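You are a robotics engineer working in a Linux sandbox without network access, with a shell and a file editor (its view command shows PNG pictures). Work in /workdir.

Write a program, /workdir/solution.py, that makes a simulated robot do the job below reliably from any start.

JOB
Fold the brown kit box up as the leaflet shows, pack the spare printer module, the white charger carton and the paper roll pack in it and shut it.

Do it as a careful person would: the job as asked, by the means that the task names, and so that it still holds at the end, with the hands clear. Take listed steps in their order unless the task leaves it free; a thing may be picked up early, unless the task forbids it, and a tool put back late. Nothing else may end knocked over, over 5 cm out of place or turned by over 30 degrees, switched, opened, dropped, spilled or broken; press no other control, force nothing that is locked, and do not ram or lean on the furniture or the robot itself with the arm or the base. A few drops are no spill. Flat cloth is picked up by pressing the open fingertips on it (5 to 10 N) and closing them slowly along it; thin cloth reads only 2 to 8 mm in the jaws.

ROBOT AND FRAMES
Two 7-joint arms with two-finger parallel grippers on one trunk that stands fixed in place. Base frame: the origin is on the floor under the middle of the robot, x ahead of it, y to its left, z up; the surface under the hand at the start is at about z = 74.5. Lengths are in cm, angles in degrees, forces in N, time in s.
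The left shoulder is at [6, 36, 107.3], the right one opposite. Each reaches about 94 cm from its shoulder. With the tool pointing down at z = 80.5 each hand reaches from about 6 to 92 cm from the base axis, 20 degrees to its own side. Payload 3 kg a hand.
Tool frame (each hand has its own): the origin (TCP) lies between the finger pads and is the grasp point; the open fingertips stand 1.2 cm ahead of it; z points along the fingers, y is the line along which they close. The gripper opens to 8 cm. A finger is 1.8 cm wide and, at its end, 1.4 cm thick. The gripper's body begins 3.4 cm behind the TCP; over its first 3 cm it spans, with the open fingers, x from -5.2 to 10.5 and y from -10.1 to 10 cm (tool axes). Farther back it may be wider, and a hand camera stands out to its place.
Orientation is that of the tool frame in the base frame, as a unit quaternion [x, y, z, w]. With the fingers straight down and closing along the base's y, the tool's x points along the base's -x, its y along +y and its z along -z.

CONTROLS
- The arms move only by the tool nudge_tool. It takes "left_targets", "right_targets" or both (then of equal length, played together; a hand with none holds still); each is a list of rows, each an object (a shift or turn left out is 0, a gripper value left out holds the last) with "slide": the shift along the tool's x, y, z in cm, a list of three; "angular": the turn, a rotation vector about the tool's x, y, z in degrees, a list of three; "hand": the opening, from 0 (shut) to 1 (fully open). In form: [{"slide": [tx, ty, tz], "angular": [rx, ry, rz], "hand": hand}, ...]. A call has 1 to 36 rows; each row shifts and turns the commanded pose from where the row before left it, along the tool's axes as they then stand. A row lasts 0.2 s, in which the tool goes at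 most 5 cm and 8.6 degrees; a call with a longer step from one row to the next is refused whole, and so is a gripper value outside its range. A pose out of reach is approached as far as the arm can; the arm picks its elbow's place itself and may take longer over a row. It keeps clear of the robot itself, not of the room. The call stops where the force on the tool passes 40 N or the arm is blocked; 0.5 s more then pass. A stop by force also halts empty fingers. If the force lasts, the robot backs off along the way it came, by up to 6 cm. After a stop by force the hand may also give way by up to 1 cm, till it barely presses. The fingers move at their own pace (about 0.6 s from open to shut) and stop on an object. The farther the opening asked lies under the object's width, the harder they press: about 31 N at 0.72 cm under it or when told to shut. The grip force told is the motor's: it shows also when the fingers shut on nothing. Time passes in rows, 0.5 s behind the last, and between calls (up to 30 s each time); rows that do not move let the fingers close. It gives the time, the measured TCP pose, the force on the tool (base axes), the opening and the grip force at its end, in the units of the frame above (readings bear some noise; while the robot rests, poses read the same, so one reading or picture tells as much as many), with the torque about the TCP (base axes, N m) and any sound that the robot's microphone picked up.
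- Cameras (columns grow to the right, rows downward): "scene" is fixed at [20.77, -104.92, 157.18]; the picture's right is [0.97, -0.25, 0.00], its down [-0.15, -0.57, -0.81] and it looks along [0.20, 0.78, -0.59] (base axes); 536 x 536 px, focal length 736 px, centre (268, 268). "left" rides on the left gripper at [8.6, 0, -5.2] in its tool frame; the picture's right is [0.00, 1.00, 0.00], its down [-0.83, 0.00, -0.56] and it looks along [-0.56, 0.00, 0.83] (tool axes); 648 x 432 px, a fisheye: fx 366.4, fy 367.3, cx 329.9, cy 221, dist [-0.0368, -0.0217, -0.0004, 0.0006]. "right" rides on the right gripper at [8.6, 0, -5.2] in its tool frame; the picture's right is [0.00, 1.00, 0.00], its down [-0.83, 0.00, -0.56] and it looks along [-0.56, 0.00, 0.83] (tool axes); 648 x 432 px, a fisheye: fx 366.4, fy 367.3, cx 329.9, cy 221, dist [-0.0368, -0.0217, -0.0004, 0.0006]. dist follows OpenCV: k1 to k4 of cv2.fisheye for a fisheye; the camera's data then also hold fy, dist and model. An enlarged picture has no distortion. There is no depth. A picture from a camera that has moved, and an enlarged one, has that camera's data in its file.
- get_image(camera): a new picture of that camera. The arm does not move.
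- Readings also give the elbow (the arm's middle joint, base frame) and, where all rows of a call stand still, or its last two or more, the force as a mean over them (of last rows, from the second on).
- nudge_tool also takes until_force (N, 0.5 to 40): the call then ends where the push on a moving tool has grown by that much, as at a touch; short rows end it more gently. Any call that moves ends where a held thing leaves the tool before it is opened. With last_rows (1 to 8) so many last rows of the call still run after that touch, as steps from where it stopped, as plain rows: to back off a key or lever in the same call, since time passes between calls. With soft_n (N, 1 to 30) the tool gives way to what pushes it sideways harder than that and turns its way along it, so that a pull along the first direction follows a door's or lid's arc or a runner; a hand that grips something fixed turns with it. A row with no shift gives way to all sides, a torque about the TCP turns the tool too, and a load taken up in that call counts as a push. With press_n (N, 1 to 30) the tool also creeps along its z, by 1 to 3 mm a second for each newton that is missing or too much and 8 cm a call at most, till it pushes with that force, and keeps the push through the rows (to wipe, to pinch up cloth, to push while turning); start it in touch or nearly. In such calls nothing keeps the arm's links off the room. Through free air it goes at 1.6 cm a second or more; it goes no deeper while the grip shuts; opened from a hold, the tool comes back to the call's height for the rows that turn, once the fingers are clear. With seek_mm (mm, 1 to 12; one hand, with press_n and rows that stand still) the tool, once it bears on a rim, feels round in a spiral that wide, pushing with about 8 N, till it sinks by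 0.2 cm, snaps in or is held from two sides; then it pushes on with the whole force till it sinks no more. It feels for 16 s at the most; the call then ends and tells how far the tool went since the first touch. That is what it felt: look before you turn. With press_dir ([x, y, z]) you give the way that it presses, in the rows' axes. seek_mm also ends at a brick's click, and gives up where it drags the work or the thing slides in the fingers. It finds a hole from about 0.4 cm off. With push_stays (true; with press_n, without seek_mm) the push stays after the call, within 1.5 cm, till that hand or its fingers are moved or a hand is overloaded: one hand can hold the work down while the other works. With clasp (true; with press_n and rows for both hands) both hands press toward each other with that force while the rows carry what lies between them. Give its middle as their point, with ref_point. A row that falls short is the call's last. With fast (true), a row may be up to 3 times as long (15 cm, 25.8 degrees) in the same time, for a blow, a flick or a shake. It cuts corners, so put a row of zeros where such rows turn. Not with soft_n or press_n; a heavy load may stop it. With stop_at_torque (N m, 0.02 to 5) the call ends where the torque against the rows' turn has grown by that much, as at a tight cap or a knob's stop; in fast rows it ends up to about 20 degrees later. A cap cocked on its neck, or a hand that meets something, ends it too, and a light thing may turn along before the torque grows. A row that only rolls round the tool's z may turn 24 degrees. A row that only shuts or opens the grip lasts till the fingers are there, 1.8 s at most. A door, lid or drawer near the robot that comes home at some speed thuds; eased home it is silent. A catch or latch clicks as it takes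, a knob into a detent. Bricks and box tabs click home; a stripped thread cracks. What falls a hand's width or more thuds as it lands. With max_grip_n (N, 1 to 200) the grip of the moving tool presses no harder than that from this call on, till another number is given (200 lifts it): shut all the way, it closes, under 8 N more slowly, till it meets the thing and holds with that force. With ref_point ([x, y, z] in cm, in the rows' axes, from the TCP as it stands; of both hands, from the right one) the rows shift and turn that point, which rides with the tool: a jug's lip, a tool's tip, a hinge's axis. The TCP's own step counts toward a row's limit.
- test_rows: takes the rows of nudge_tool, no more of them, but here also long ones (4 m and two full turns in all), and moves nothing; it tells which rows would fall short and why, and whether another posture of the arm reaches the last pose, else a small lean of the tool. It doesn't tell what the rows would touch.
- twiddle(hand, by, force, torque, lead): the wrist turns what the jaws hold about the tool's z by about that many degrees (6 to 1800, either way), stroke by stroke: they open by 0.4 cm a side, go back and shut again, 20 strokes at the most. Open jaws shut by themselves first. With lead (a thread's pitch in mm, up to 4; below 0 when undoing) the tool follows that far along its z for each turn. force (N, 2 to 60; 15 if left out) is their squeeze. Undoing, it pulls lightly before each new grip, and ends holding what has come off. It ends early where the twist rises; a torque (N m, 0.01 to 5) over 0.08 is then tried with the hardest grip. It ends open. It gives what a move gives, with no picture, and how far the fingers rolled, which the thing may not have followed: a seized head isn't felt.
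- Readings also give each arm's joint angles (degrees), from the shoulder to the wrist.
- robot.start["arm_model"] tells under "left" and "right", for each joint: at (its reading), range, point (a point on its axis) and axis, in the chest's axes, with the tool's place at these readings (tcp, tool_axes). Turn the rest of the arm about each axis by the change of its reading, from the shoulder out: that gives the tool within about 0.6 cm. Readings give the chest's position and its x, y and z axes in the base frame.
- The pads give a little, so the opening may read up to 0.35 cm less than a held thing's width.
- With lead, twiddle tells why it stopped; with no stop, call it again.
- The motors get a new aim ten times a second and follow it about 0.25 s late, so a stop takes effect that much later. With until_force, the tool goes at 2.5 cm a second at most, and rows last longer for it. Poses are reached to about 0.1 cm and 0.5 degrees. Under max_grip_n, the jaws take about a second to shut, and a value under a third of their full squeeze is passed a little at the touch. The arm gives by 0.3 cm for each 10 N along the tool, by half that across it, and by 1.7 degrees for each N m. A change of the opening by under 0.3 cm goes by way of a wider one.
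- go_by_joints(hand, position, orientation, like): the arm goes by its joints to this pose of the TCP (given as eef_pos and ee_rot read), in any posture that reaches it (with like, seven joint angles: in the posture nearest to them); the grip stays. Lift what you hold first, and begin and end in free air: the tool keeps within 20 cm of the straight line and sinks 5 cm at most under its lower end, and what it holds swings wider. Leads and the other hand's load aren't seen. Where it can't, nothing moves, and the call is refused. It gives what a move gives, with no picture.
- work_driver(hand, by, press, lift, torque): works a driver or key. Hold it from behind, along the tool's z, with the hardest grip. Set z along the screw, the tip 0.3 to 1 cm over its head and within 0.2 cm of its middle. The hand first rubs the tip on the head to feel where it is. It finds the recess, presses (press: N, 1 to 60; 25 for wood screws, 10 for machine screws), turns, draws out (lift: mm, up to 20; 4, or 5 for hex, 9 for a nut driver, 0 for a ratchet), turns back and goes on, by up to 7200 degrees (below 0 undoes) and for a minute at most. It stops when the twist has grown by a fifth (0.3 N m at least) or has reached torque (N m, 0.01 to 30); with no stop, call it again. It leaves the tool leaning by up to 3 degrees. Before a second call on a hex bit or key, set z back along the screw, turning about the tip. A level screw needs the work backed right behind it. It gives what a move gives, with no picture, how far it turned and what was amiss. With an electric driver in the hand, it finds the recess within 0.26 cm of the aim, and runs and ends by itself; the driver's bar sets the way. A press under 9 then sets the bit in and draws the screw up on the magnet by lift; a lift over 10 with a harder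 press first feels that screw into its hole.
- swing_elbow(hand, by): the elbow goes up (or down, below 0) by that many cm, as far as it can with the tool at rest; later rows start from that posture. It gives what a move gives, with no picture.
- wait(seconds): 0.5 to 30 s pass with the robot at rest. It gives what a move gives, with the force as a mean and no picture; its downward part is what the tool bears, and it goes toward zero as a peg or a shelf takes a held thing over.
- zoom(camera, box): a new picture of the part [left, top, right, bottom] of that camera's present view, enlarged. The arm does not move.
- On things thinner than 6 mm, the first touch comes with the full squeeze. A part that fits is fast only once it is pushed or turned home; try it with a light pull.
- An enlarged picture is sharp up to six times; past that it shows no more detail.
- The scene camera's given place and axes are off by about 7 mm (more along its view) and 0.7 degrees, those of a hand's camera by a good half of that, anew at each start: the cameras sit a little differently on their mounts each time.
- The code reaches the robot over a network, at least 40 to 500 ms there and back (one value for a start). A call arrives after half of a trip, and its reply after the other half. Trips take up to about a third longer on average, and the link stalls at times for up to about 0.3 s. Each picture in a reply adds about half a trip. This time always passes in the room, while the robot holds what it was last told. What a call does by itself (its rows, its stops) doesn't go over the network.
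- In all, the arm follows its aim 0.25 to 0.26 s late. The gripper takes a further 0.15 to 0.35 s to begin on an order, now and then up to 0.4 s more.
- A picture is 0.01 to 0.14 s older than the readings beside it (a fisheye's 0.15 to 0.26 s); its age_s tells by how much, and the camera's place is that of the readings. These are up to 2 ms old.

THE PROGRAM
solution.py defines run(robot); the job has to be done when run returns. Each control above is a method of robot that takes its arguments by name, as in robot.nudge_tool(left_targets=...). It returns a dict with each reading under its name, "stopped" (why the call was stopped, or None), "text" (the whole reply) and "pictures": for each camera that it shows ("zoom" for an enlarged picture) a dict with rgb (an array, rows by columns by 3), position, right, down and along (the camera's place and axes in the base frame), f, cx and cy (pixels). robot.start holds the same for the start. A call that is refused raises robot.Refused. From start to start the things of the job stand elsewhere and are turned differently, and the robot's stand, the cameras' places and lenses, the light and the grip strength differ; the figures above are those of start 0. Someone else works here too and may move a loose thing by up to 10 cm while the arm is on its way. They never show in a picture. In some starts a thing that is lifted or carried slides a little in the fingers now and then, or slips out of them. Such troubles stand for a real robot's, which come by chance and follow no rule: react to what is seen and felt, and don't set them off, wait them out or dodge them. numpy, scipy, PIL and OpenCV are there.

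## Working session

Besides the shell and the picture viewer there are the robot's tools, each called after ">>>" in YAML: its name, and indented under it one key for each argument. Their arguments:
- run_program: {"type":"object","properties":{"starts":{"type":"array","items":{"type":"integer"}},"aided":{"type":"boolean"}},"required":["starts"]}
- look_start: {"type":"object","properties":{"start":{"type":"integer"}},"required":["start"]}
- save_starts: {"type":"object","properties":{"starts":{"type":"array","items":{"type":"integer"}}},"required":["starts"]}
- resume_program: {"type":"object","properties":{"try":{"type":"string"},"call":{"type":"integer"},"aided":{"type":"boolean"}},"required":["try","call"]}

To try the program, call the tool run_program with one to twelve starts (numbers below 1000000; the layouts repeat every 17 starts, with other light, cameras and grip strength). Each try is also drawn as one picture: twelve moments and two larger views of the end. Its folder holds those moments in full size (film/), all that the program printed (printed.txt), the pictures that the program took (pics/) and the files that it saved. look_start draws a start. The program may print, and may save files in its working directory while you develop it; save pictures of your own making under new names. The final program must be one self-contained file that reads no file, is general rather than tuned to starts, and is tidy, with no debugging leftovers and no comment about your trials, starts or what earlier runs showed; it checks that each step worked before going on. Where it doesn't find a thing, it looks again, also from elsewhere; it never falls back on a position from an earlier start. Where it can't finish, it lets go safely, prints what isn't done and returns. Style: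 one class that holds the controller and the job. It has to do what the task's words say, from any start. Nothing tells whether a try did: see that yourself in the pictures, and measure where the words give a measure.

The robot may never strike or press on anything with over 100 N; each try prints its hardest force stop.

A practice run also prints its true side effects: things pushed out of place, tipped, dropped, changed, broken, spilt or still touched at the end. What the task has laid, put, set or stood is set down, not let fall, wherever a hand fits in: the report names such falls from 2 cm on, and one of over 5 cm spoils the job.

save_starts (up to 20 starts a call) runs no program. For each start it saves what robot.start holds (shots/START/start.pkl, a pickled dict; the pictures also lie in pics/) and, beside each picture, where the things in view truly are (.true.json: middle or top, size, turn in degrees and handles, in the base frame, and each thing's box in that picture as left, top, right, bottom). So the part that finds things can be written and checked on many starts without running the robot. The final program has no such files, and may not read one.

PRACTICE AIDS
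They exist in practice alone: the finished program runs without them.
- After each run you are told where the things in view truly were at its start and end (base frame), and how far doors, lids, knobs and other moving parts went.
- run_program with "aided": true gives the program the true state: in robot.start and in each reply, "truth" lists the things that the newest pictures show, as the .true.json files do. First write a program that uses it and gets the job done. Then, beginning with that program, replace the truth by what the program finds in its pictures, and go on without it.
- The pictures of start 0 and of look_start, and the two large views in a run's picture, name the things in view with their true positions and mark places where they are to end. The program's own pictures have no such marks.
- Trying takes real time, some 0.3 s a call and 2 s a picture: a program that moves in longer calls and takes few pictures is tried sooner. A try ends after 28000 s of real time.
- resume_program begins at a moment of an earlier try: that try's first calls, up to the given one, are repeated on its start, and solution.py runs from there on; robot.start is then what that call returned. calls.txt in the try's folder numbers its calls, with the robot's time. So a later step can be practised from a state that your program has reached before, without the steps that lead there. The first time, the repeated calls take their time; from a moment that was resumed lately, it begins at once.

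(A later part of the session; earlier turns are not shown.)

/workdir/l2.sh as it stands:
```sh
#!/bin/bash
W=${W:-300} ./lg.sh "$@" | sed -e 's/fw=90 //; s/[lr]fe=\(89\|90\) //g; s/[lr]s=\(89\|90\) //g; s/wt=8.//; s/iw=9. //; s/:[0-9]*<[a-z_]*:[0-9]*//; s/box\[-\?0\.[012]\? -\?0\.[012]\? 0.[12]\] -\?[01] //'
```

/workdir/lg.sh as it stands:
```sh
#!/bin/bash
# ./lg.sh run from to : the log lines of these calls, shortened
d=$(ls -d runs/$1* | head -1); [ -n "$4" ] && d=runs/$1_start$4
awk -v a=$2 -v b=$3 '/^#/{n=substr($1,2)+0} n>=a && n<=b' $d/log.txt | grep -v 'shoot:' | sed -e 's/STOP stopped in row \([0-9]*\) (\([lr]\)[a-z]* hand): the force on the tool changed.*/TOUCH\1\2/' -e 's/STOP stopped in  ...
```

>>> run_program:
  starts: [0,1,2,3]
  aided: true

```text
start 0: the program ran to its end; ended at 836 s after 344 calls; force stops 1, the hardest at 40 N; side effects: none; picture: runs/067_start0/film.png
truly, at the start (base frame, cm): brown kit box middle [42.0, -9.6, 74.6], turned 175.0 degrees; spare printer module middle [67.0, 12.7, 76.1], turned 109.0 degrees; brown kit box inside top [42.0, -9.8, 74.8], turned 175.0 degrees; white charger carton middle [32.3, 21.2, 75.9], turned -143.0 degrees; paper roll pack middle [46.4, 25.8, 76.0], turned 125.0 degrees; leaflet middle [75.0, -16.0, 87.8], turned -83.0 degrees; brown kit box left back ear middle [53.3, -21.1, 74.6], turned to 0.0 degrees (shut 90.0, open 0.0); brown kit box left side middle [54.2, -10.7, 74.6], turned to 0.0 degrees (shut 90.0, open 0.0); brown kit box left lid wing middle [51.4, -31.3, 74.6], turned to 0.0 degrees (shut 90.0, open 0.0); brown kit box back wall middle [41.1, -20.1, 74.6], turned to -0.0 degrees (shut 90.0, open 0.0); brown kit box left front ear middle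 [55.1, -0.2, 74.6], turned to -0.0 degrees (shut 90.0, open 0.0); marker pen middle [81.8, 22.0, 75.4], turned 160.0 degrees; brown kit box lid middle [40.3, -30.0, 74.6], turned to 0.0 degrees (shut 90.0, open 0.0); brown kit box front wall middle [43.0, 0.8, 74.6], turned to -0.0 degrees (shut 90.0, open 0.0); brown kit box lid flap middle [39.4, -39.4, 74.6], turned to 0.0 degrees (shut 90.0, open 0.0); brown kit box wall top middle [43.2, 3.7, 74.6], turned to -0.0 degrees (shut 90.0, open 0.0)
truly, at the end (base frame, cm): brown kit box middle [50.4, -1.5, 74.6], turned 177.0 degrees; spare printer module middle [45.9, 0.2, 76.4], turned 178.0 degrees; brown kit box inside top [50.4, -1.7, 74.8], turned 177.0 degrees; white charger carton middle [50.5, -6.5, 76.2], turned 178.0 degrees; paper roll pack middle [55.7, -0.4, 76.3], turned 87.0 degrees; brown kit box wall top middle [50.8, 6.1, 79.8], turned to 85.2 degrees (shut 90.0, open 0.0); long card divider middle [44.8, -70.5, 77.0], turned 0.0 degrees; brown kit box front wall middle [50.8, 6.4, 77.2], turned to 89.5 degrees (shut 90.0, open 0.0); brown kit box inner wall middle [50.8, 5.7, 77.3], turned to 94.0 degrees (shut 90.0, open 0.0); brown kit box lid flap middle [50.8, 5.3, 77.1], turned to 85.2 degrees (shut 90.0, open 0.0); short card divider middle [44.8, -75.0, 77.0], turned 0.0 degrees; divider holder middle [44.8, -75.0, 75.4], turned -90.0 degrees; brown kit box right side middle [40.8, -1.1, 77.2], turned to 91.0 degrees (shut 90.0, open 0.0); brown kit box lid middle [50.4, -2.2, 79.5], turned to 94.5 degrees (shut 90.0, open 0.0); brown kit box right lid wing middle [41.2, -1.5, 77.5], turned to 89.6 degrees (shut 90.0, open 0.0); short card divider middle [44.8, -79.5, 77.0], turned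 0.0 degrees
truly, parts that move: brown kit box left back ear turns from 90 (shut) to 0 (open) degrees: 0 at the start, -52 to 152.3 on the way, 89.5 at the end; brown kit box left side turns from 90 (shut) to 0 (open) degrees: 0 at the start, 0 to 153.1 on the way, 90.2 at the end; brown kit box left lid wing turns from 90 (shut) to 0 (open) degrees: 0 at the start, 0 to 166.4 on the way, 93.1 at the end; brown kit box back wall turns from 90 (shut) to 0 (open) degrees: -0 at the start, -8.3 to 90.6 on the way, 87.6 at the end; brown kit box left front ear turns from 90 (shut) to 0 (open) degrees: -0 at the start, -53.1 to 153.7 on the way, 89.6 at the end; brown kit box lid turns from 90 (shut) to 0 (open) degrees: 0 at the start, -0.6 to 94.5 on the way, 94.5 at the end; brown kit box front wall turns from 90 (shut) to 0 (open) degrees: -0 at the start, -0 to 90.5 on the way, 89.5 at the end; brown kit box lid flap turns from 90 (shut) to 0 (open) degrees: 0 at the start, 0 to 116.5 on the way, 85.2 at the end
The box is folded, packed and shut.

start 1: the program ran to its end; ended at 828 s after 352 calls; force stops 0; side effects: none; picture: runs/067_start1/film.png
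truly, at the start (base frame, cm): brown kit box middle [51.8, -21.7, 74.6], turned 170.0 degrees; spare printer module middle [50.4, 9.1, 76.1], turned 137.0 degrees; brown kit box inside top [51.7, -21.9, 74.8], turned 170.0 degrees; white charger carton middle [37.9, 16.3, 75.9], turned -82.0 degrees; paper roll pack middle [33.8, 4.7, 76.0], turned -156.0 degrees; brown kit box back wall middle [49.9, -32.0, 74.6], turned to -0.0 degrees (shut 90.0, open 0.0); brown kit box left side middle [63.8, -24.0, 74.6], turned to 0.0 degrees (shut 90.0, open 0.0); brown kit box front wall middle [53.7, -11.4, 74.6], turned to -0.0 degrees (shut 90.0, open 0.0); brown kit box right side middle [39.7, -19.5, 74.6], turned to 0.0 degrees (shut 90.0, open 0.0); brown kit box left back ear middle [61.9, -34.2, 74.6], turned to 0.0 degrees (shut 90.0, open 0.0); brown kit box right back ear middle [37.9, -29.8, 74.6], turned to 0.0 degrees (shut 90.0, open 0.0); brown kit box wall top middle [54.2, -8.6, 74.6], turned to -0.0 degrees (shut 90.0, open 0.0); brown kit box left front ear middle [65.7, -13.6, 74.6], turned to -0.0 degrees (shut 90.0, open 0.0); brown kit box lid middle [48.0, -41.8, 74.6], turned to 0.0 degrees (shut 90.0, open 0.0); brown kit box right front ear middle [41.7, -9.2, 74.6], turned to -0.0 degrees (shut 90.0, open 0.0); brown kit box inner wall middle [54.7, -5.8, 74.6], turned to -0.0 degrees (shut 90.0, open 0.0)
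truly, at the end (base frame, cm): brown kit box middle [50.4, -1.6, 74.6], turned 177.0 degrees; spare printer module middle [45.7, 0.0, 76.4], turned 177.0 degrees; brown kit box inside top [50.4, -1.8, 74.8], turned 177.0 degrees; white charger carton middle [50.1, -6.1, 76.2], turned -4.0 degrees; paper roll pack middle [55.4, -0.7, 76.3], turned -93.0 degrees; brown kit box wall top middle [50.8, 5.9, 79.8], turned to 85.9 degrees (shut 90.0, open 0.0); brown kit box front wall middle [50.8, 6.3, 77.2], turned to 89.5 degrees (shut 90.0, open 0.0); brown kit box inner wall middle [50.8, 5.6, 77.3], turned to 93.3 degrees (shut 90.0, open 0.0); brown kit box lid flap middle [50.8, 5.1, 77.1], turned to 85.2 degrees (shut 90.0, open 0.0); brown kit box right side middle [40.8, -1.1, 77.2], turned to 90.9 degrees (shut 90.0, open 0.0); brown kit box lid middle [50.3, -2.3, 79.5], turned to 94.5 degrees (shut 90.0, open 0.0); brown kit box right lid wing middle [41.2, -1.6, 77.5], turned to 92.6 degrees (shut 90.0, open 0.0); long card divider middle [49.8, -80.5, 77.0], turned 0.0 degrees; brown kit box left lid wing middle [59.5, -2.6, 77.5], turned to 91.2 degrees (shut 90.0, open 0.0); brown kit box left side middle [60.0, -2.2, 77.2], turned to 89.6 degrees (shut 90.0, open 0.0); short card divider middle [49.8, -85.0, 77.0], turned 0.0 degrees
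truly, parts that move: brown kit box back wall turns from 90 (shut) to 0 (open) degrees: -0 at the start, -6.9 to 90.5 on the way, 87.7 at the end; brown kit box left side turns from 90 (shut) to 0 (open) degrees: 0 at the start, 0 to 153.4 on the way, 89.6 at the end; brown kit box front wall turns from 90 (shut) to 0 (open) degrees: -0 at the start, -0 to 90.5 on the way, 89.5 at the end; brown kit box right side turns from 90 (shut) to 0 (open) degrees: 0 at the start, 0 to 153.7 on the way, 90.9 at the end; brown kit box left back ear turns from 90 (shut) to 0 (open) degrees: 0 at the start, -53.3 to 149.8 on the way, 89.5 at the end; brown kit box right back ear turns from 90 (shut) to 0 (open) degrees: 0 at the start, -55.1 to 158.9 on the way, 89.5 at the end; brown kit box wall top turns from 90 (shut) to 0 (open) degrees: -0 at the start, -0 to 98.4 on the way, 85.9 at the end; brown kit box left front ear turns from 90 (shut) to 0 (open) degrees: -0 at the start, -54.1 to 154.3 on the way, 89.6 at the end
The box is folded, packed and shut.

start 2: the program ran to its end; ended at 975 s after 432 calls; force stops 2, the hardest at 43 N; side effects: none; picture: runs/067_start2/film.png
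truly, at the start (base frame, cm): brown kit box middle [48.6, -14.1, 74.6], turned 167.0 degrees; spare printer module middle [54.5, 13.3, 76.1], turned 167.0 degrees; brown kit box inside top [48.6, -14.3, 74.8], turned 167.0 degrees; white charger carton middle [31.6, 4.3, 75.9], turned 112.0 degrees; paper roll pack middle [42.6, 13.5, 76.0], turned -54.0 degrees; brown kit box back wall middle [46.3, -24.3, 74.6], turned to -0.0 degrees (shut 90.0, open 0.0); brown kit box left back ear middle [58.2, -27.0, 74.6], turned to 0.0 degrees (shut 90.0, open 0.0); leaflet middle [73.0, -26.8, 87.8], turned -95.0 degrees; brown kit box lid middle [44.1, -34.1, 74.6], turned to 0.0 degrees (shut 90.0, open 0.0); brown kit box left side middle [60.5, -16.8, 74.6], turned to 0.0 degrees (shut 90.0, open 0.0); brown kit box left lid wing middle [54.9, -36.8, 74.6], turned to 0.0 degrees (shut 90.0, open 0.0); brown kit box right back ear middle [34.4, -21.6, 74.6], turned to 0.0 degrees (shut 90.0, open 0.0); brown kit box right side middle [36.7, -11.4, 74.6], turned to 0.0 degrees (shut 90.0, open 0.0); brown kit box right lid wing middle [33.2, -31.9, 74.6], turned to 0.0 degrees (shut 90.0, open 0.0); brown kit box front wall middle [50.9, -3.9, 74.6], turned to -0.0 degrees (shut 90.0, open 0.0); brown kit box lid flap middle [42.0, -43.3, 74.6], turned to 0.0 degrees (shut 90.0, open 0.0)
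truly, at the end (base frame, cm): brown kit box middle [50.3, 0.7, 74.6], turned 178.0 degrees; spare printer module middle [45.9, 1.9, 76.4], turned 180.0 degrees; brown kit box inside top [50.3, 0.5, 74.8], turned 178.0 degrees; white charger carton middle [50.2, -3.8, 76.2], turned 178.0 degrees; paper roll pack middle [55.4, 1.5, 76.3], turned -91.0 degrees; brown kit box wall top middle [50.5, 8.3, 79.7], turned to 91.7 degrees (shut 90.0, open 0.0); brown kit box front wall middle [50.5, 8.6, 77.2], turned to 89.4 degrees (shut 90.0, open 0.0); brown kit box inner wall middle [50.5, 7.9, 77.2], turned to 87.5 degrees (shut 90.0, open 0.0); brown kit box lid flap middle [50.5, 7.5, 77.0], turned to 86.9 degrees (shut 90.0, open 0.0); brown kit box lid middle [50.3, 0.1, 79.4], turned to 93.1 degrees (shut 90.0, open 0.0); brown kit box right side middle [40.6, 1.0, 77.2], turned to 90.1 degrees (shut 90.0, open 0.0); brown kit box right lid wing middle [41.2, 0.7, 77.5], turned to 93.4 degrees (shut 90.0, open 0.0); leaflet middle [73.0, -26.8, 87.8], turned -95.0 degrees; long card divider middle [44.8, -80.5, 77.0], turned 0.0 degrees; brown kit box left lid wing middle [59.4, 0.1, 77.5], turned to 92.4 degrees (shut 90.0, open 0.0); brown kit box left side middle [59.9, 0.4, 77.2], turned to 89.5 degrees (shut 90.0, open 0.0)
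truly, parts that move: brown kit box back wall turns from 90 (shut) to 0 (open) degrees: -0 at the start, -7.2 to 90.7 on the way, 89.3 at the end; brown kit box left back ear turns from 90 (shut) to 0 (open) degrees: 0 at the start, -51 to 149.7 on the way, 89.6 at the end; brown kit box lid turns from 90 (shut) to 0 (open) degrees: 0 at the start, -0.6 to 93.1 on the way, 93.1 at the end; brown kit box left side turns from 90 (shut) to 0 (open) degrees: 0 at the start, 0 to 152.5 on the way, 89.5 at the end; brown kit box left lid wing turns from 90 (shut) to 0 (open) degrees: 0 at the start, 0 to 164.9 on the way, 92.4 at the end; brown kit box right back ear turns from 90 (shut) to 0 (open) degrees: 0 at the start, -52.6 to 153.6 on the way, 89.6 at the end; brown kit box right side turns from 90 (shut) to 0 (open) degrees: 0 at the start, 0 to 152.9 on the way, 90.1 at the end; brown kit box right lid wing turns from 90 (shut) to 0 (open) degrees: 0 at the start, 0 to 165.7 on the way, 93.4 at the end
fold the near side: the box does not slide to its station
shut the lid: stopped in row 4 (left hand): the force on the tool passed its limit at 43 N (the readings are from after the stop); the commanded pose is now the measured one
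The box is folded, packed and shut.

start 3: the program ran to its end; ended at 816 s after 355 calls; force stops 0; side effects: none; picture: runs/067_start3/film.png
truly, at the start (base frame, cm): brown kit box middle [60.0, -9.9, 74.6], turned 175.0 degrees; spare printer module middle [67.6, 24.9, 76.1], turned 148.0 degrees; brown kit box inside top [60.0, -10.0, 74.8], turned 175.0 degrees; white charger carton middle [50.9, 13.4, 75.9], turned -171.0 degrees; paper roll pack middle [42.6, 27.2, 76.0], turned 110.0 degrees; brown kit box back wall middle [59.1, -20.3, 74.6], turned to -0.0 degrees (shut 90.0, open 0.0); brown kit box left side middle [72.2, -10.9, 74.6], turned to 0.0 degrees (shut 90.0, open 0.0); brown kit box left back ear middle [71.3, -21.3, 74.6], turned to 0.0 degrees (shut 90.0, open 0.0); leaflet middle [88.6, -10.7, 87.8], turned -78.0 degrees; brown kit box front wall middle [60.9, 0.6, 74.6], turned to -0.0 degrees (shut 90.0, open 0.0); brown kit box left front ear middle [73.0, -0.4, 74.6], turned to -0.0 degrees (shut 90.0, open 0.0); brown kit box right side middle [47.8, -8.8, 74.6], turned to 0.0 degrees (shut 90.0, open 0.0); brown kit box wall top middle [61.1, 3.5, 74.6], turned to -0.0 degrees (shut 90.0, open 0.0); brown kit box lid middle [58.3, -30.2, 74.6], turned to 0.0 degrees (shut 90.0, open 0.0); brown kit box right back ear middle [47.0, -19.2, 74.6], turned to 0.0 degrees (shut 90.0, open 0.0); brown kit box left lid wing middle [69.4, -31.5, 74.6], turned to 0.0 degrees (shut 90.0, open 0.0)
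truly, at the end (base frame, cm): brown kit box middle [49.9, -1.2, 74.6], turned 177.0 degrees; spare printer module middle [45.3, 0.4, 76.4], turned 177.0 degrees; brown kit box inside top [49.9, -1.4, 74.8], turned 177.0 degrees; white charger carton middle [49.8, -5.4, 76.2], turned 176.0 degrees; paper roll pack middle [54.9, -0.4, 76.3], turned 86.0 degrees; brown kit box wall top middle [50.4, 6.3, 79.8], turned to 83.7 degrees (shut 90.0, open 0.0); brown kit box right front ear middle [43.6, 6.7, 77.2], turned to 89.6 degrees (shut 90.0, open 0.0); brown kit box front wall middle [50.4, 6.7, 77.2], turned to 89.5 degrees (shut 90.0, open 0.0); brown kit box inner wall middle [50.3, 6.0, 77.3], turned to 95.5 degrees (shut 90.0, open 0.0); long card divider middle [54.8, -70.5, 77.0], turned 0.0 degrees; brown kit box lid flap middle [50.3, 5.5, 77.0], turned to 85.2 degrees (shut 90.0, open 0.0); short card divider middle [54.8, -75.0, 77.0], turned 0.0 degrees; brown kit box right side middle [40.3, -0.7, 77.2], turned to 89.7 degrees (shut 90.0, open 0.0); brown kit box lid middle [49.9, -1.9, 79.4], turned to 94.6 degrees (shut 90.0, open 0.0); divider holder middle [54.8, -75.0, 75.4], turned -90.0 degrees; brown kit box right lid wing middle [40.8, -1.1, 77.5], turned to 92.8 degrees (shut 90.0, open 0.0)
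truly, parts that move: brown kit box back wall turns from 90 (shut) to 0 (open) degrees: -0 at the start, -6.5 to 90.5 on the way, 88 at the end; brown kit box left side turns from 90 (shut) to 0 (open) degrees: 0 at the start, 0 to 152.7 on the way, 90.2 at the end; brown kit box left back ear turns from 90 (shut) to 0 (open) degrees: 0 at the start, -50.9 to 154.7 on the way, 89.5 at the end; brown kit box front wall turns from 90 (shut) to 0 (open) degrees: -0 at the start, -0 to 90.5 on the way, 89.5 at the end; brown kit box left front ear turns from 90 (shut) to 0 (open) degrees: -0 at the start, -51.9 to 154.7 on the way, 89.6 at the end; brown kit box right side turns from 90 (shut) to 0 (open) degrees: 0 at the start, -0.4 to 152.3 on the way, 89.7 at the end; brown kit box wall top turns from 90 (shut) to 0 (open) degrees: -0 at the start, -0 to 97.8 on the way, 83.7 at the end; brown kit box lid turns from 90 (shut) to 0 (open) degrees: 0 at the start, -0.6 to 94.6 on the way, 94.6 at the end
The box is folded, packed and shut.
```

```bash
cd /workdir; for s in 0 1 2 3; do echo "--- $s"; grep -h 'passed its limit\|!!LEAF\|OOR' runs/067_start$s/log.txt | sed -e 's/ [lr]\[.*box/ box/; s/ [a-z]*=-\?[0-9]*//g' | cut -c1-200; done; grep -n '==\|locate' runs/067_start2/log.txt | head -24 | cut -c1-120
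```

```text
--- 0
#78 177 unpin:329<fold_side:909 box[ 0.1 -0.1  0.1] -0 STOP stopped in row 2 (left hand): the force on the tool passed its limit at 40 N (the readings are from after the stop); the commanded pose is n
--- 1
--- 2
#148 296 unpin:329<fold_side:909 box[-0.1 -0.2  0.1] -0 STOP stopped in row 2 (left hand): the force on the tool passed its limit at 40 N (the readings are from after the stop); the commanded pose is 
#390 870 shut:1226<attempt:1258 box[0.  2.4 0.1] 2 STOP stopped in row 4 (left hand): the force on the tool passed its limit at 43 N (the readings are from after the stop); the commanded pose is now t
--- 3
1:== find the blank at 0
16:== clear the work area at 11
77:== fold the near side at 55
88:   locate True [43.19 -9.99 -6.68] share 1.00 
97:   locate True [43.1  -9.95 -6.41] share 1.00 
106:   locate True [43.02 -9.97 -6.4 ] share 1.00 
115:   locate True [42.98 -9.93 -6.38] share 1.00 
119:   locate True [43.05 -9.97 -6.4 ] share 1.00 ns=2
128:   locate True [42.84 -9.92 -6.33] share 1.00 ns=0
150:   locate True [43.13 -9.95 -6.88] share 0.94 ns=91 nbe=-26 nfe=-23
152:== fold the far side at 121
160:   locate True [ 39.68 -15.97  -7.68] share 1.00 ns=90 nbe=-27 nfe=-23
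184:   locate True [ 39.62 -16.07  -7.91] share 0.98 ns=90 nbe=-26 nfe=-20 fs=90 fbe=-25 ffe=-25
186:== fold the far front ear at 151
194:   locate True [ 42.18 -15.94  -7.42] share 1.00 ns=90 nbe=-26 nfe=-20 fs=90 fbe=-25 ffe=-25
214:   locate True [ 42.11 -15.86  -7.19] share 0.97 ns=90 nbe=-26 nfe=-19 fs=90 fbe=-26 ffe=89
216:== fold the near front ear at 177
234:   locate True [ 42.18 -15.85  -7.31] share 1.00 ns=92 nbe=-26 nfe=90 fs=90 fbe=-25 ffe=89
236:== fold and lock the front wall at 194
267:   locate True [ 42.34 -15.7   -7.64] share 1.00 fw=91 ns=91 nbe=-25 nfe=90 fs=90 fbe=-25 ffe=89
269:== fold the near back ear at 224
281:   locate True [ 42.28 -15.75  -7.59] share 1.00 fw=91 ns=91 nbe=85 nfe=90 fs=90 fbe=-25 ffe=89
283:== fold the far back ear at 235
295:   locate True [ 42.42 -15.7   -7.4 ] share 1.00 fw=91 ns=91 nbe=84 nfe=90 fs=90 fbe=84 ffe=89
```

```bash
cd /workdir; ./l2.sh 067 55 72 2; grep -m1 -A1 'mounts\|left.: array' runs/067_start2/log.txt | cut -c1-900; ./l2.sh 067 380 392 2; ls -la --time-style=full-iso runs/067_start*/film.png | awk '{print $7,$9}'
```

```text
 find charger carton [32.03 16.83 0.3] true [([32.0, 17.0, 75.9], -180.0, 0)]
 find paper roll pack [42.85 15.99 179.22] true [([42.8, 16.0, 76.0], -90.0, 0)]
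 find printer module [54.94 14.81 0.13] true [([55.0, 14.9, 76.1], -180.0, 0)]
 #55 the work area [-0.07 -0.01 0.51] | 
== fold the near side at 55
#56 107 drag l[-11.22 15.83 2.31] F[-0.7 0.1 -0.5] o0.0 r[10.86 -29.58 2.46] F[-0.4 0.2 0.5] o0.01 
#57 108 lead:828<<genexpr>:835 l[-10.91 15.82 1.69] F[-0.4 -0.2 0.] o0.0 r[10.95 -29.5 1.64] F[0.4 0.3 -0.2] o0.01 
#58 109 lead:828<<genexpr>:835 l[-10.86 15.73 1.49] F[-0.4 -1.8 -0.1] o0.0 r[10.96 -29.45 1.37] F[0.7 0.8 0.] o0.01 
#59 110 lead:828<<genexpr>:835 l[-10.28 15.14 1.38] F[0. -0.2 -0.9] o0.0 r[10.3 -28.8 1.24] F[0.3 0.4 -0.9] o0.01 
#60 113 lead:828<<genexpr>:838 l[-10.26 15.24 1.34] F[-1. 1.5 -0.3] o0.0 r[10.34 -28.85 1.35] F[0.3 -1.7 -0.7] o0.01 box[1.2 -0.1 0.1] -2 
#61 115 lead:828<<genexpr>:838 l[-10.27 15.18 1.33] F[1.2 0.9 0.8] o0.0 r[10.35 -28.89 1.36] F[0.9 -1.3 0.] o0.01 box[1.2 -0.1 0.1] -2 
#62 118 lead:828<<genexpr>:838 l[-10.25 15.26 1.35] F[-1.1 1.7 0.3] o0.0 r[10.36 -28.81 1.35] F[0.9 -2.4 -0.4] o0.01 box[1.2 0. 0.2] -2 rfe=1
#63 119 drag l[-10.27 15.19 2.42] F[-0.9 0.7 0.3] o0.0 r[10.34 -28.79 2.35] F[0.4 0.2 0.4] o0.01 box[1.2 0. 0.2] -2 
#64 122 look l[-1.24 40.05 26.1] F[-0.3 0.6 -0.1] o0.0 r[2.09 -6.7 28.93] F[-0.4 0.4 0.4] o7.97 box[1.2 0. 0.2] -2 
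 locate True [43.19 -9.99 -6.68] share 1.00 
#66 126 drag l[-11.13 15.69 2.34] F[0.5 -0. -0.1] o0.0 r[11.02 -29.44 2.4] F[-0.5 -0.1 -0.2] o0.0 
#67 127 lead:828<<genexpr>:835 l[-10.97 15.83 1.7] F[-0. 1.1 -0.5] o0.0 r[10.84 -29.38 1.73] F[-0.1 -1.4 0.] o0.0 
#68 128 lead:828<<genexpr>:835 l[-11.03 15.8 1.46] F[-0.4 -0.1 -0.2] o0.0 r[10.85 -29.38 1.36] F[-0.5 0.2 -0.7] o0.0 
#69 129 lead:828<<genexpr>:835 l[-10.43 15.21 1.37] F[0.7 -0.5 -1.] o0.0 r[10.26 -28.82 1.36] F[0. -0.1 0.5] o0.0 
#70 132 lead:828<<genexpr>:838 l[-10.39 15.23 1.36] F[-0.2 1.2 -0.2] o0.0 r[10.31 -28.76 1.36] F[0.6 -0.9 0.2] o0.0 box[1. -0. 0.2] -2 rfe=1
#71 133 drag l[-10.38 15.22 2.37] F[0.6 -0.1 -0.1] o0.0 r[10.29 -28.73 2.3] F[0.2 -0.3 -0.5] o0.0 box[1. -0. 0.2] -2 rfe=1
#72 136 look l[-1.62 40.07 26.04] F[0.1 0.5 0.1] o0.0 r[2.11 -6.62 29.18] F[-0.1 0.3 0.4] o7.97 box[1. -0. 0.2] -2 rfe=1
   {'left': array([-0.09,  0.3 ,  0.63, -0.11, -0.04,  0.23]), 'right': array([-0.15,  0.42,  0.85,  0.39,  0.  , -0.83])} [[ 61.6  -47.  ]
 [ 64.51 -15.35]] {'near side': array([ 42., -10.,  -5.]), 'far side': array([ 39.5, -16. ,  -8. ]), 'far front ear': array([ 42., -16.,  -8.]), 'walls': array([ 42., -16.,  -8.]), 'far back ear': array([ 42., -16.,  -8.]), 'far wing': array([43., -8., -5.]), 'lid': array([50., -2., -5.])}
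#380 849 push_lid r[2.93 -7.57 9.45] F[0.7 -3.6 -0.2] o6.01 box[0.1 0.1 0.4] -0 bw=90 lbe=90 llw=93 l=24 lf=55 rbe=90 rlw=94 
#381 850 push_lid r[2.97 -6.26 9.93] F[0.2 -4.7 -0.6] o6.01 box[0.1 0.1 0.5] -0 bw=90 lbe=90 llw=93 l=35 lf=55 rbe=90 rlw=94 
#382 852 unpin l[-4.06 7.8 7.1] F[0. -0.1 -1.2] o1.64 box[0.1 1.3 0.1] -0 bw=90 lbe=90 llw=93 l=24 lf=55 rbe=90 rlw=94 
#383 852 shut l[-4.12 14.87 10.68] F[0. -0.7 0.3] o1.64 box[0.1 1.3 0.1] -0 bw=90 lbe=90 llw=93 l=24 lf=55 rbe=90 rlw=94 
#384 854 push_lid r[2.91 -4.93 8.96] F[0. -1.6 2.8] o6.01 box[0.1 1.4 0.1] -0 bw=90 lbe=90 llw=93 l=42 lf=55 rbe=90 rlw=94 
#385 858 shut l[-1.91 6.64 17.] F[0.3 8. -2.2] o3.93 box[0.2 2. 0.1] -0 bw=91 lbe=93 llw=93 l=20 lf=88 rbe=93 rlw=94 
#386 860 shut l[-2.01 6.73 11.48] F[-1.1 2.7 3.5] o4.01 box[0.2 2.2 0.1] 1 bw=89 lbe=90 llw=93 l=35 lf=129 rbe=90 rlw=94 
#387 861 shut r[2.84 -5.64 10.06] F[-1.7 -0.5 1.5] o5.99 box[0.2 2.2 0.1] 1 bw=82 lbe=89 llw=93 l=36 lf=108 rbe=89 rlw=94 
#388 865 shut r[2.87 -9.39 4.76] F[-0.3 -0. -0.6] o5.99 box[0.2 2.2 0.1] 1 bw=80 lbe=89 llw=93 l=36 lf=91 rbe=89 rlw=94 
#389 869 shut l[-1.79 4.96 9.61] F[-4.6 5.9 27.3] o4.08 box[0.2 2.2 0.1] 1 bw=56 lbe=91 llw=93 l=64 lf=100 rbe=90 rlw=94 
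#390 870 shut l[-1.71 4.83 10.57] F[-1.3 -0.1 0.7] o4.08 box[0. 2.4 0.1] 2 bw=55 lbe=87 llw=92 l=50 lf=100 rbe=88 rlw=94  FORCESTOP4l
#391 872 unpin l[-1.64 5. 11.41] F[-0. 0.3 1.] o4.08 box[0. 2.4 0.1] 2 bw=54 lbe=87 llw=92 l=48 lf=91 rbe=88 rlw=94 
#392 873 unpin r[2.95 -10.05 5.25] F[-0.9 -0.3 -0.7] o5.99 box[0. 2.4 0.1] 2 bw=54 lbe=87 llw=92 l=47 lf=92 rbe=88 rlw=94 
00:00:00.000000000 runs/067_start0/film.png
00:00:00.000000000 runs/067_start1/film.png
00:00:00.000000000 runs/067_start2/film.png
00:00:00.000000000 runs/067_start3/film.png
```

```bash
cd /workdir; for s in 0 1 2 3; do echo "--- $s"; grep -h ' find \|== pack\|== clear' runs/067_start$s/log.txt | sed -e 's/  */ /g; s/printer //; s/charger //; s/paper //; s/ pack \[/ [/; s/true //' | awk '!seen[$2 $NF $(NF-1) $(NF-3) $(NF-4)]++' | cut -c1-90; done; sed -n '/== pack the charger/,/== pack the paper/p' runs/067_start0/log.txt | sed -e 's/ [a-z]*=-\?[0-9]*//g; s/:[0-9]*<[a-z_]*:[0-9]*//; s/  */ /g' | cut -c1-150
```

```text
--- 0
== find the blank at 0
== clear the work area at 11
 find carton [32.34 20.88 37.31] [([32.3, 21.2, 75.9], -143.0, 0)]
 find roll [46.35 25.6 35.23] [([46.4, 25.8, 76.0], 125.0, 0)]
 find module None [([67.0, 12.7, 76.1], 109.0, 0)]
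 find module [66.45 17.61 1.93] [([66.9, 18.1, 76.1], -180.0, 0)]
== pack the module at 262
 find module [45.95 -0.42 -3.71] [([45.9, -0.1, 76.4], 177.0, 0)]
== pack the carton at 282
 find carton [ 50.26 -6.52 176.25] [([50.3, -6.4, 76.2], 177.0, 0)]
== pack the roll pack at 296
 find roll [55.65 -1.09 -3.75] [([55.7, -0.9, 76.3], 86.0, 0)]
--- 1
== find the blank at 0
== clear the work area at 11
 find carton [37.89 16.25 98.26] [([37.9, 16.3, 75.9], -82.0, 0)]
 find roll [ 33.54 4.65 115.01] [([33.8, 4.7, 76.0], -156.0, 0)]
 find module [ 50.32 8.78 136.68] [([50.4, 9.1, 76.1], 137.0, 0)]
 find module [53.79 14.94 0.32] [([53.9, 15.1, 76.1], -178.0, 0)]
 find roll [45.9 20.99 -1.67] [([46.1, 21.0, 76.0], -91.0, 0)]
== pack the module at 272
 find module [ 45.58 -0.33 177.64] [([45.5, -0.2, 76.4], 177.0, 0)]
== pack the carton at 291
 find carton [ 49.74 -6.12 176.43] [([49.8, -6.2, 76.2], -4.0, 0)]
== pack the roll pack at 305
 find roll [55.02 -0.92 -2.17] [([55.1, -1.0, 76.3], -94.0, 0)]
--- 2
== find the blank at 0
== clear the work area at 11
 find carton [ 31.54 4.19 114.58] [([31.6, 4.3, 75.9], 112.0, 0)]
 find roll [ 42.63 13.33 215.57] [([42.6, 13.5, 76.0], -54.0, 0)]
 find module [ 54.43 13.2 166.6 ] [([54.5, 13.3, 76.1], 167.0, 0)]
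 find module [54.91 14.8 0.12] [([55.0, 14.9, 76.1], -180.0, 0)]
 find roll [ 42.79 16.06 180.07] [([42.8, 16.0, 76.0], -90.0, 0)]
 find carton [32.03 16.83 0.3 ] [([32.0, 17.0, 75.9], -180.0, 0)]
== pack the module at 318
 find module [45.84 -0.17 -3.85] [([45.7, -0.1, 76.4], 176.0, 0)]
== pack the carton at 337
 find carton [ 49.84 -5.73 174. ] [([49.8, -5.8, 76.2], 176.0, 0)]
== pack the roll pack at 351
 find roll [55.08 -0.83 -2.2 ] [([55.2, -0.8, 76.3], -93.0, 0)]
--- 3
== find the blank at 0
== clear the work area at 11
 find carton [ 50.95 13.32 188.71] [([50.9, 13.4, 75.9], -171.0, 0)]
 find roll [42.74 27.2 19.87] [([42.6, 27.2, 76.0], 110.0, 0)]
 find module None [([67.6, 24.9, 76.1], 148.0, 0)]
 find carton [ 51.03 16.08 179.64] [([51.0, 16.1, 75.9], 180.0, 0)]
== pack the module at 275
 find module [ 45.5 -0.24 176.61] [([45.3, -0.2, 76.4], 177.0, 0)]
== pack the carton at 294
 find carton [49.84 -5.84 -4.69] [([49.7, -5.9, 76.2], 176.0, 0)]
== pack the roll pack at 308
 find roll [54.94 -1. -3.31] [([54.9, -1.0, 76.3], 86.0, 0)]
== pack the charger carton at 282
#283 686 look l[-19.26 21.56 19.44] F[-0. 0.8 -0.4] o8.0 r[ -3.21 -46.36 26.03] F[-0.3 -0.2 -0.3] o8.02 box[0. 0. 0.1] -0
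#284 0 shoot 
 find charger carton [32.3 20.98 37.29] true [([32.3, 21.2, 75.9], -143.0, 0)]
#285 690 pick l[-18.9 22.11 6.07] F[-1.1 -0.2 0.3] o6.13 box[0. 0. 0.1] -0
#286 691 pick l[-19.12 22. 4.79] F[-0.3 0.1 0.1] o6.13 box[0. 0. 0.1] -0
#287 693 pick l[-19.15 22. 2.18] F[-0.2 -0.3 0.6] o6.13 box[0. 0. 0.1] -0
#288 696 grip l[-19.16 22. 2.19] F[-0. 0. 0.1] o4.47 box[0. 0. 0.1] -0
#289 697 pick l[-19.16 21.85 8.53] F[-0.3 -0.4 -0.6] o4.47 box[0. 0. 0.1] -0
#290 701 set_down l[ 0.4 -4.27 8.67] F[ 0.4 -0.5 -0.6] o4.47 box[0. 0. 0.1] -0
#291 702 set_down l[ 0.65 -4.32 8.66] F[ 0.1 -0.6 -0.9] o4.47 box[0. 0. 0.1] -0
#292 707 set_down l[ 0.59 -4.45 2.49] F[0.6 0.1 0.5] o4.47 box[0. 0. 0.1] -0 STOP stopped in row 22 (left hand): the force on the tool changed by as m
#293 709 grip l[ 0.59 -4.45 2.5 ] F[-0.1 0.3 0.1] o5.09 box[0. 0. 0.1] -0
#294 711 set_down l[ 0.59 -4.38 9.42] F[-0.3 -0. -0.6] o5.09 box[0. 0. 0.1] -0
#295 713 look l[ 2.42 0.13 23.04] F[-0.5 0.3 0.3] o7.98 box[0. 0. 0.1] -0
#296 0 shoot 
 locate True [50.26 -1.91 -3.78] share 0.99
 find charger carton [ 50.26 -6.52 176.25] true [([50.3, -6.4, 76.2], 177.0, 0)]
 #296 the charger carton [-0.04 -0.01 0.22] |
== pack the paper roll pack at 296
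```

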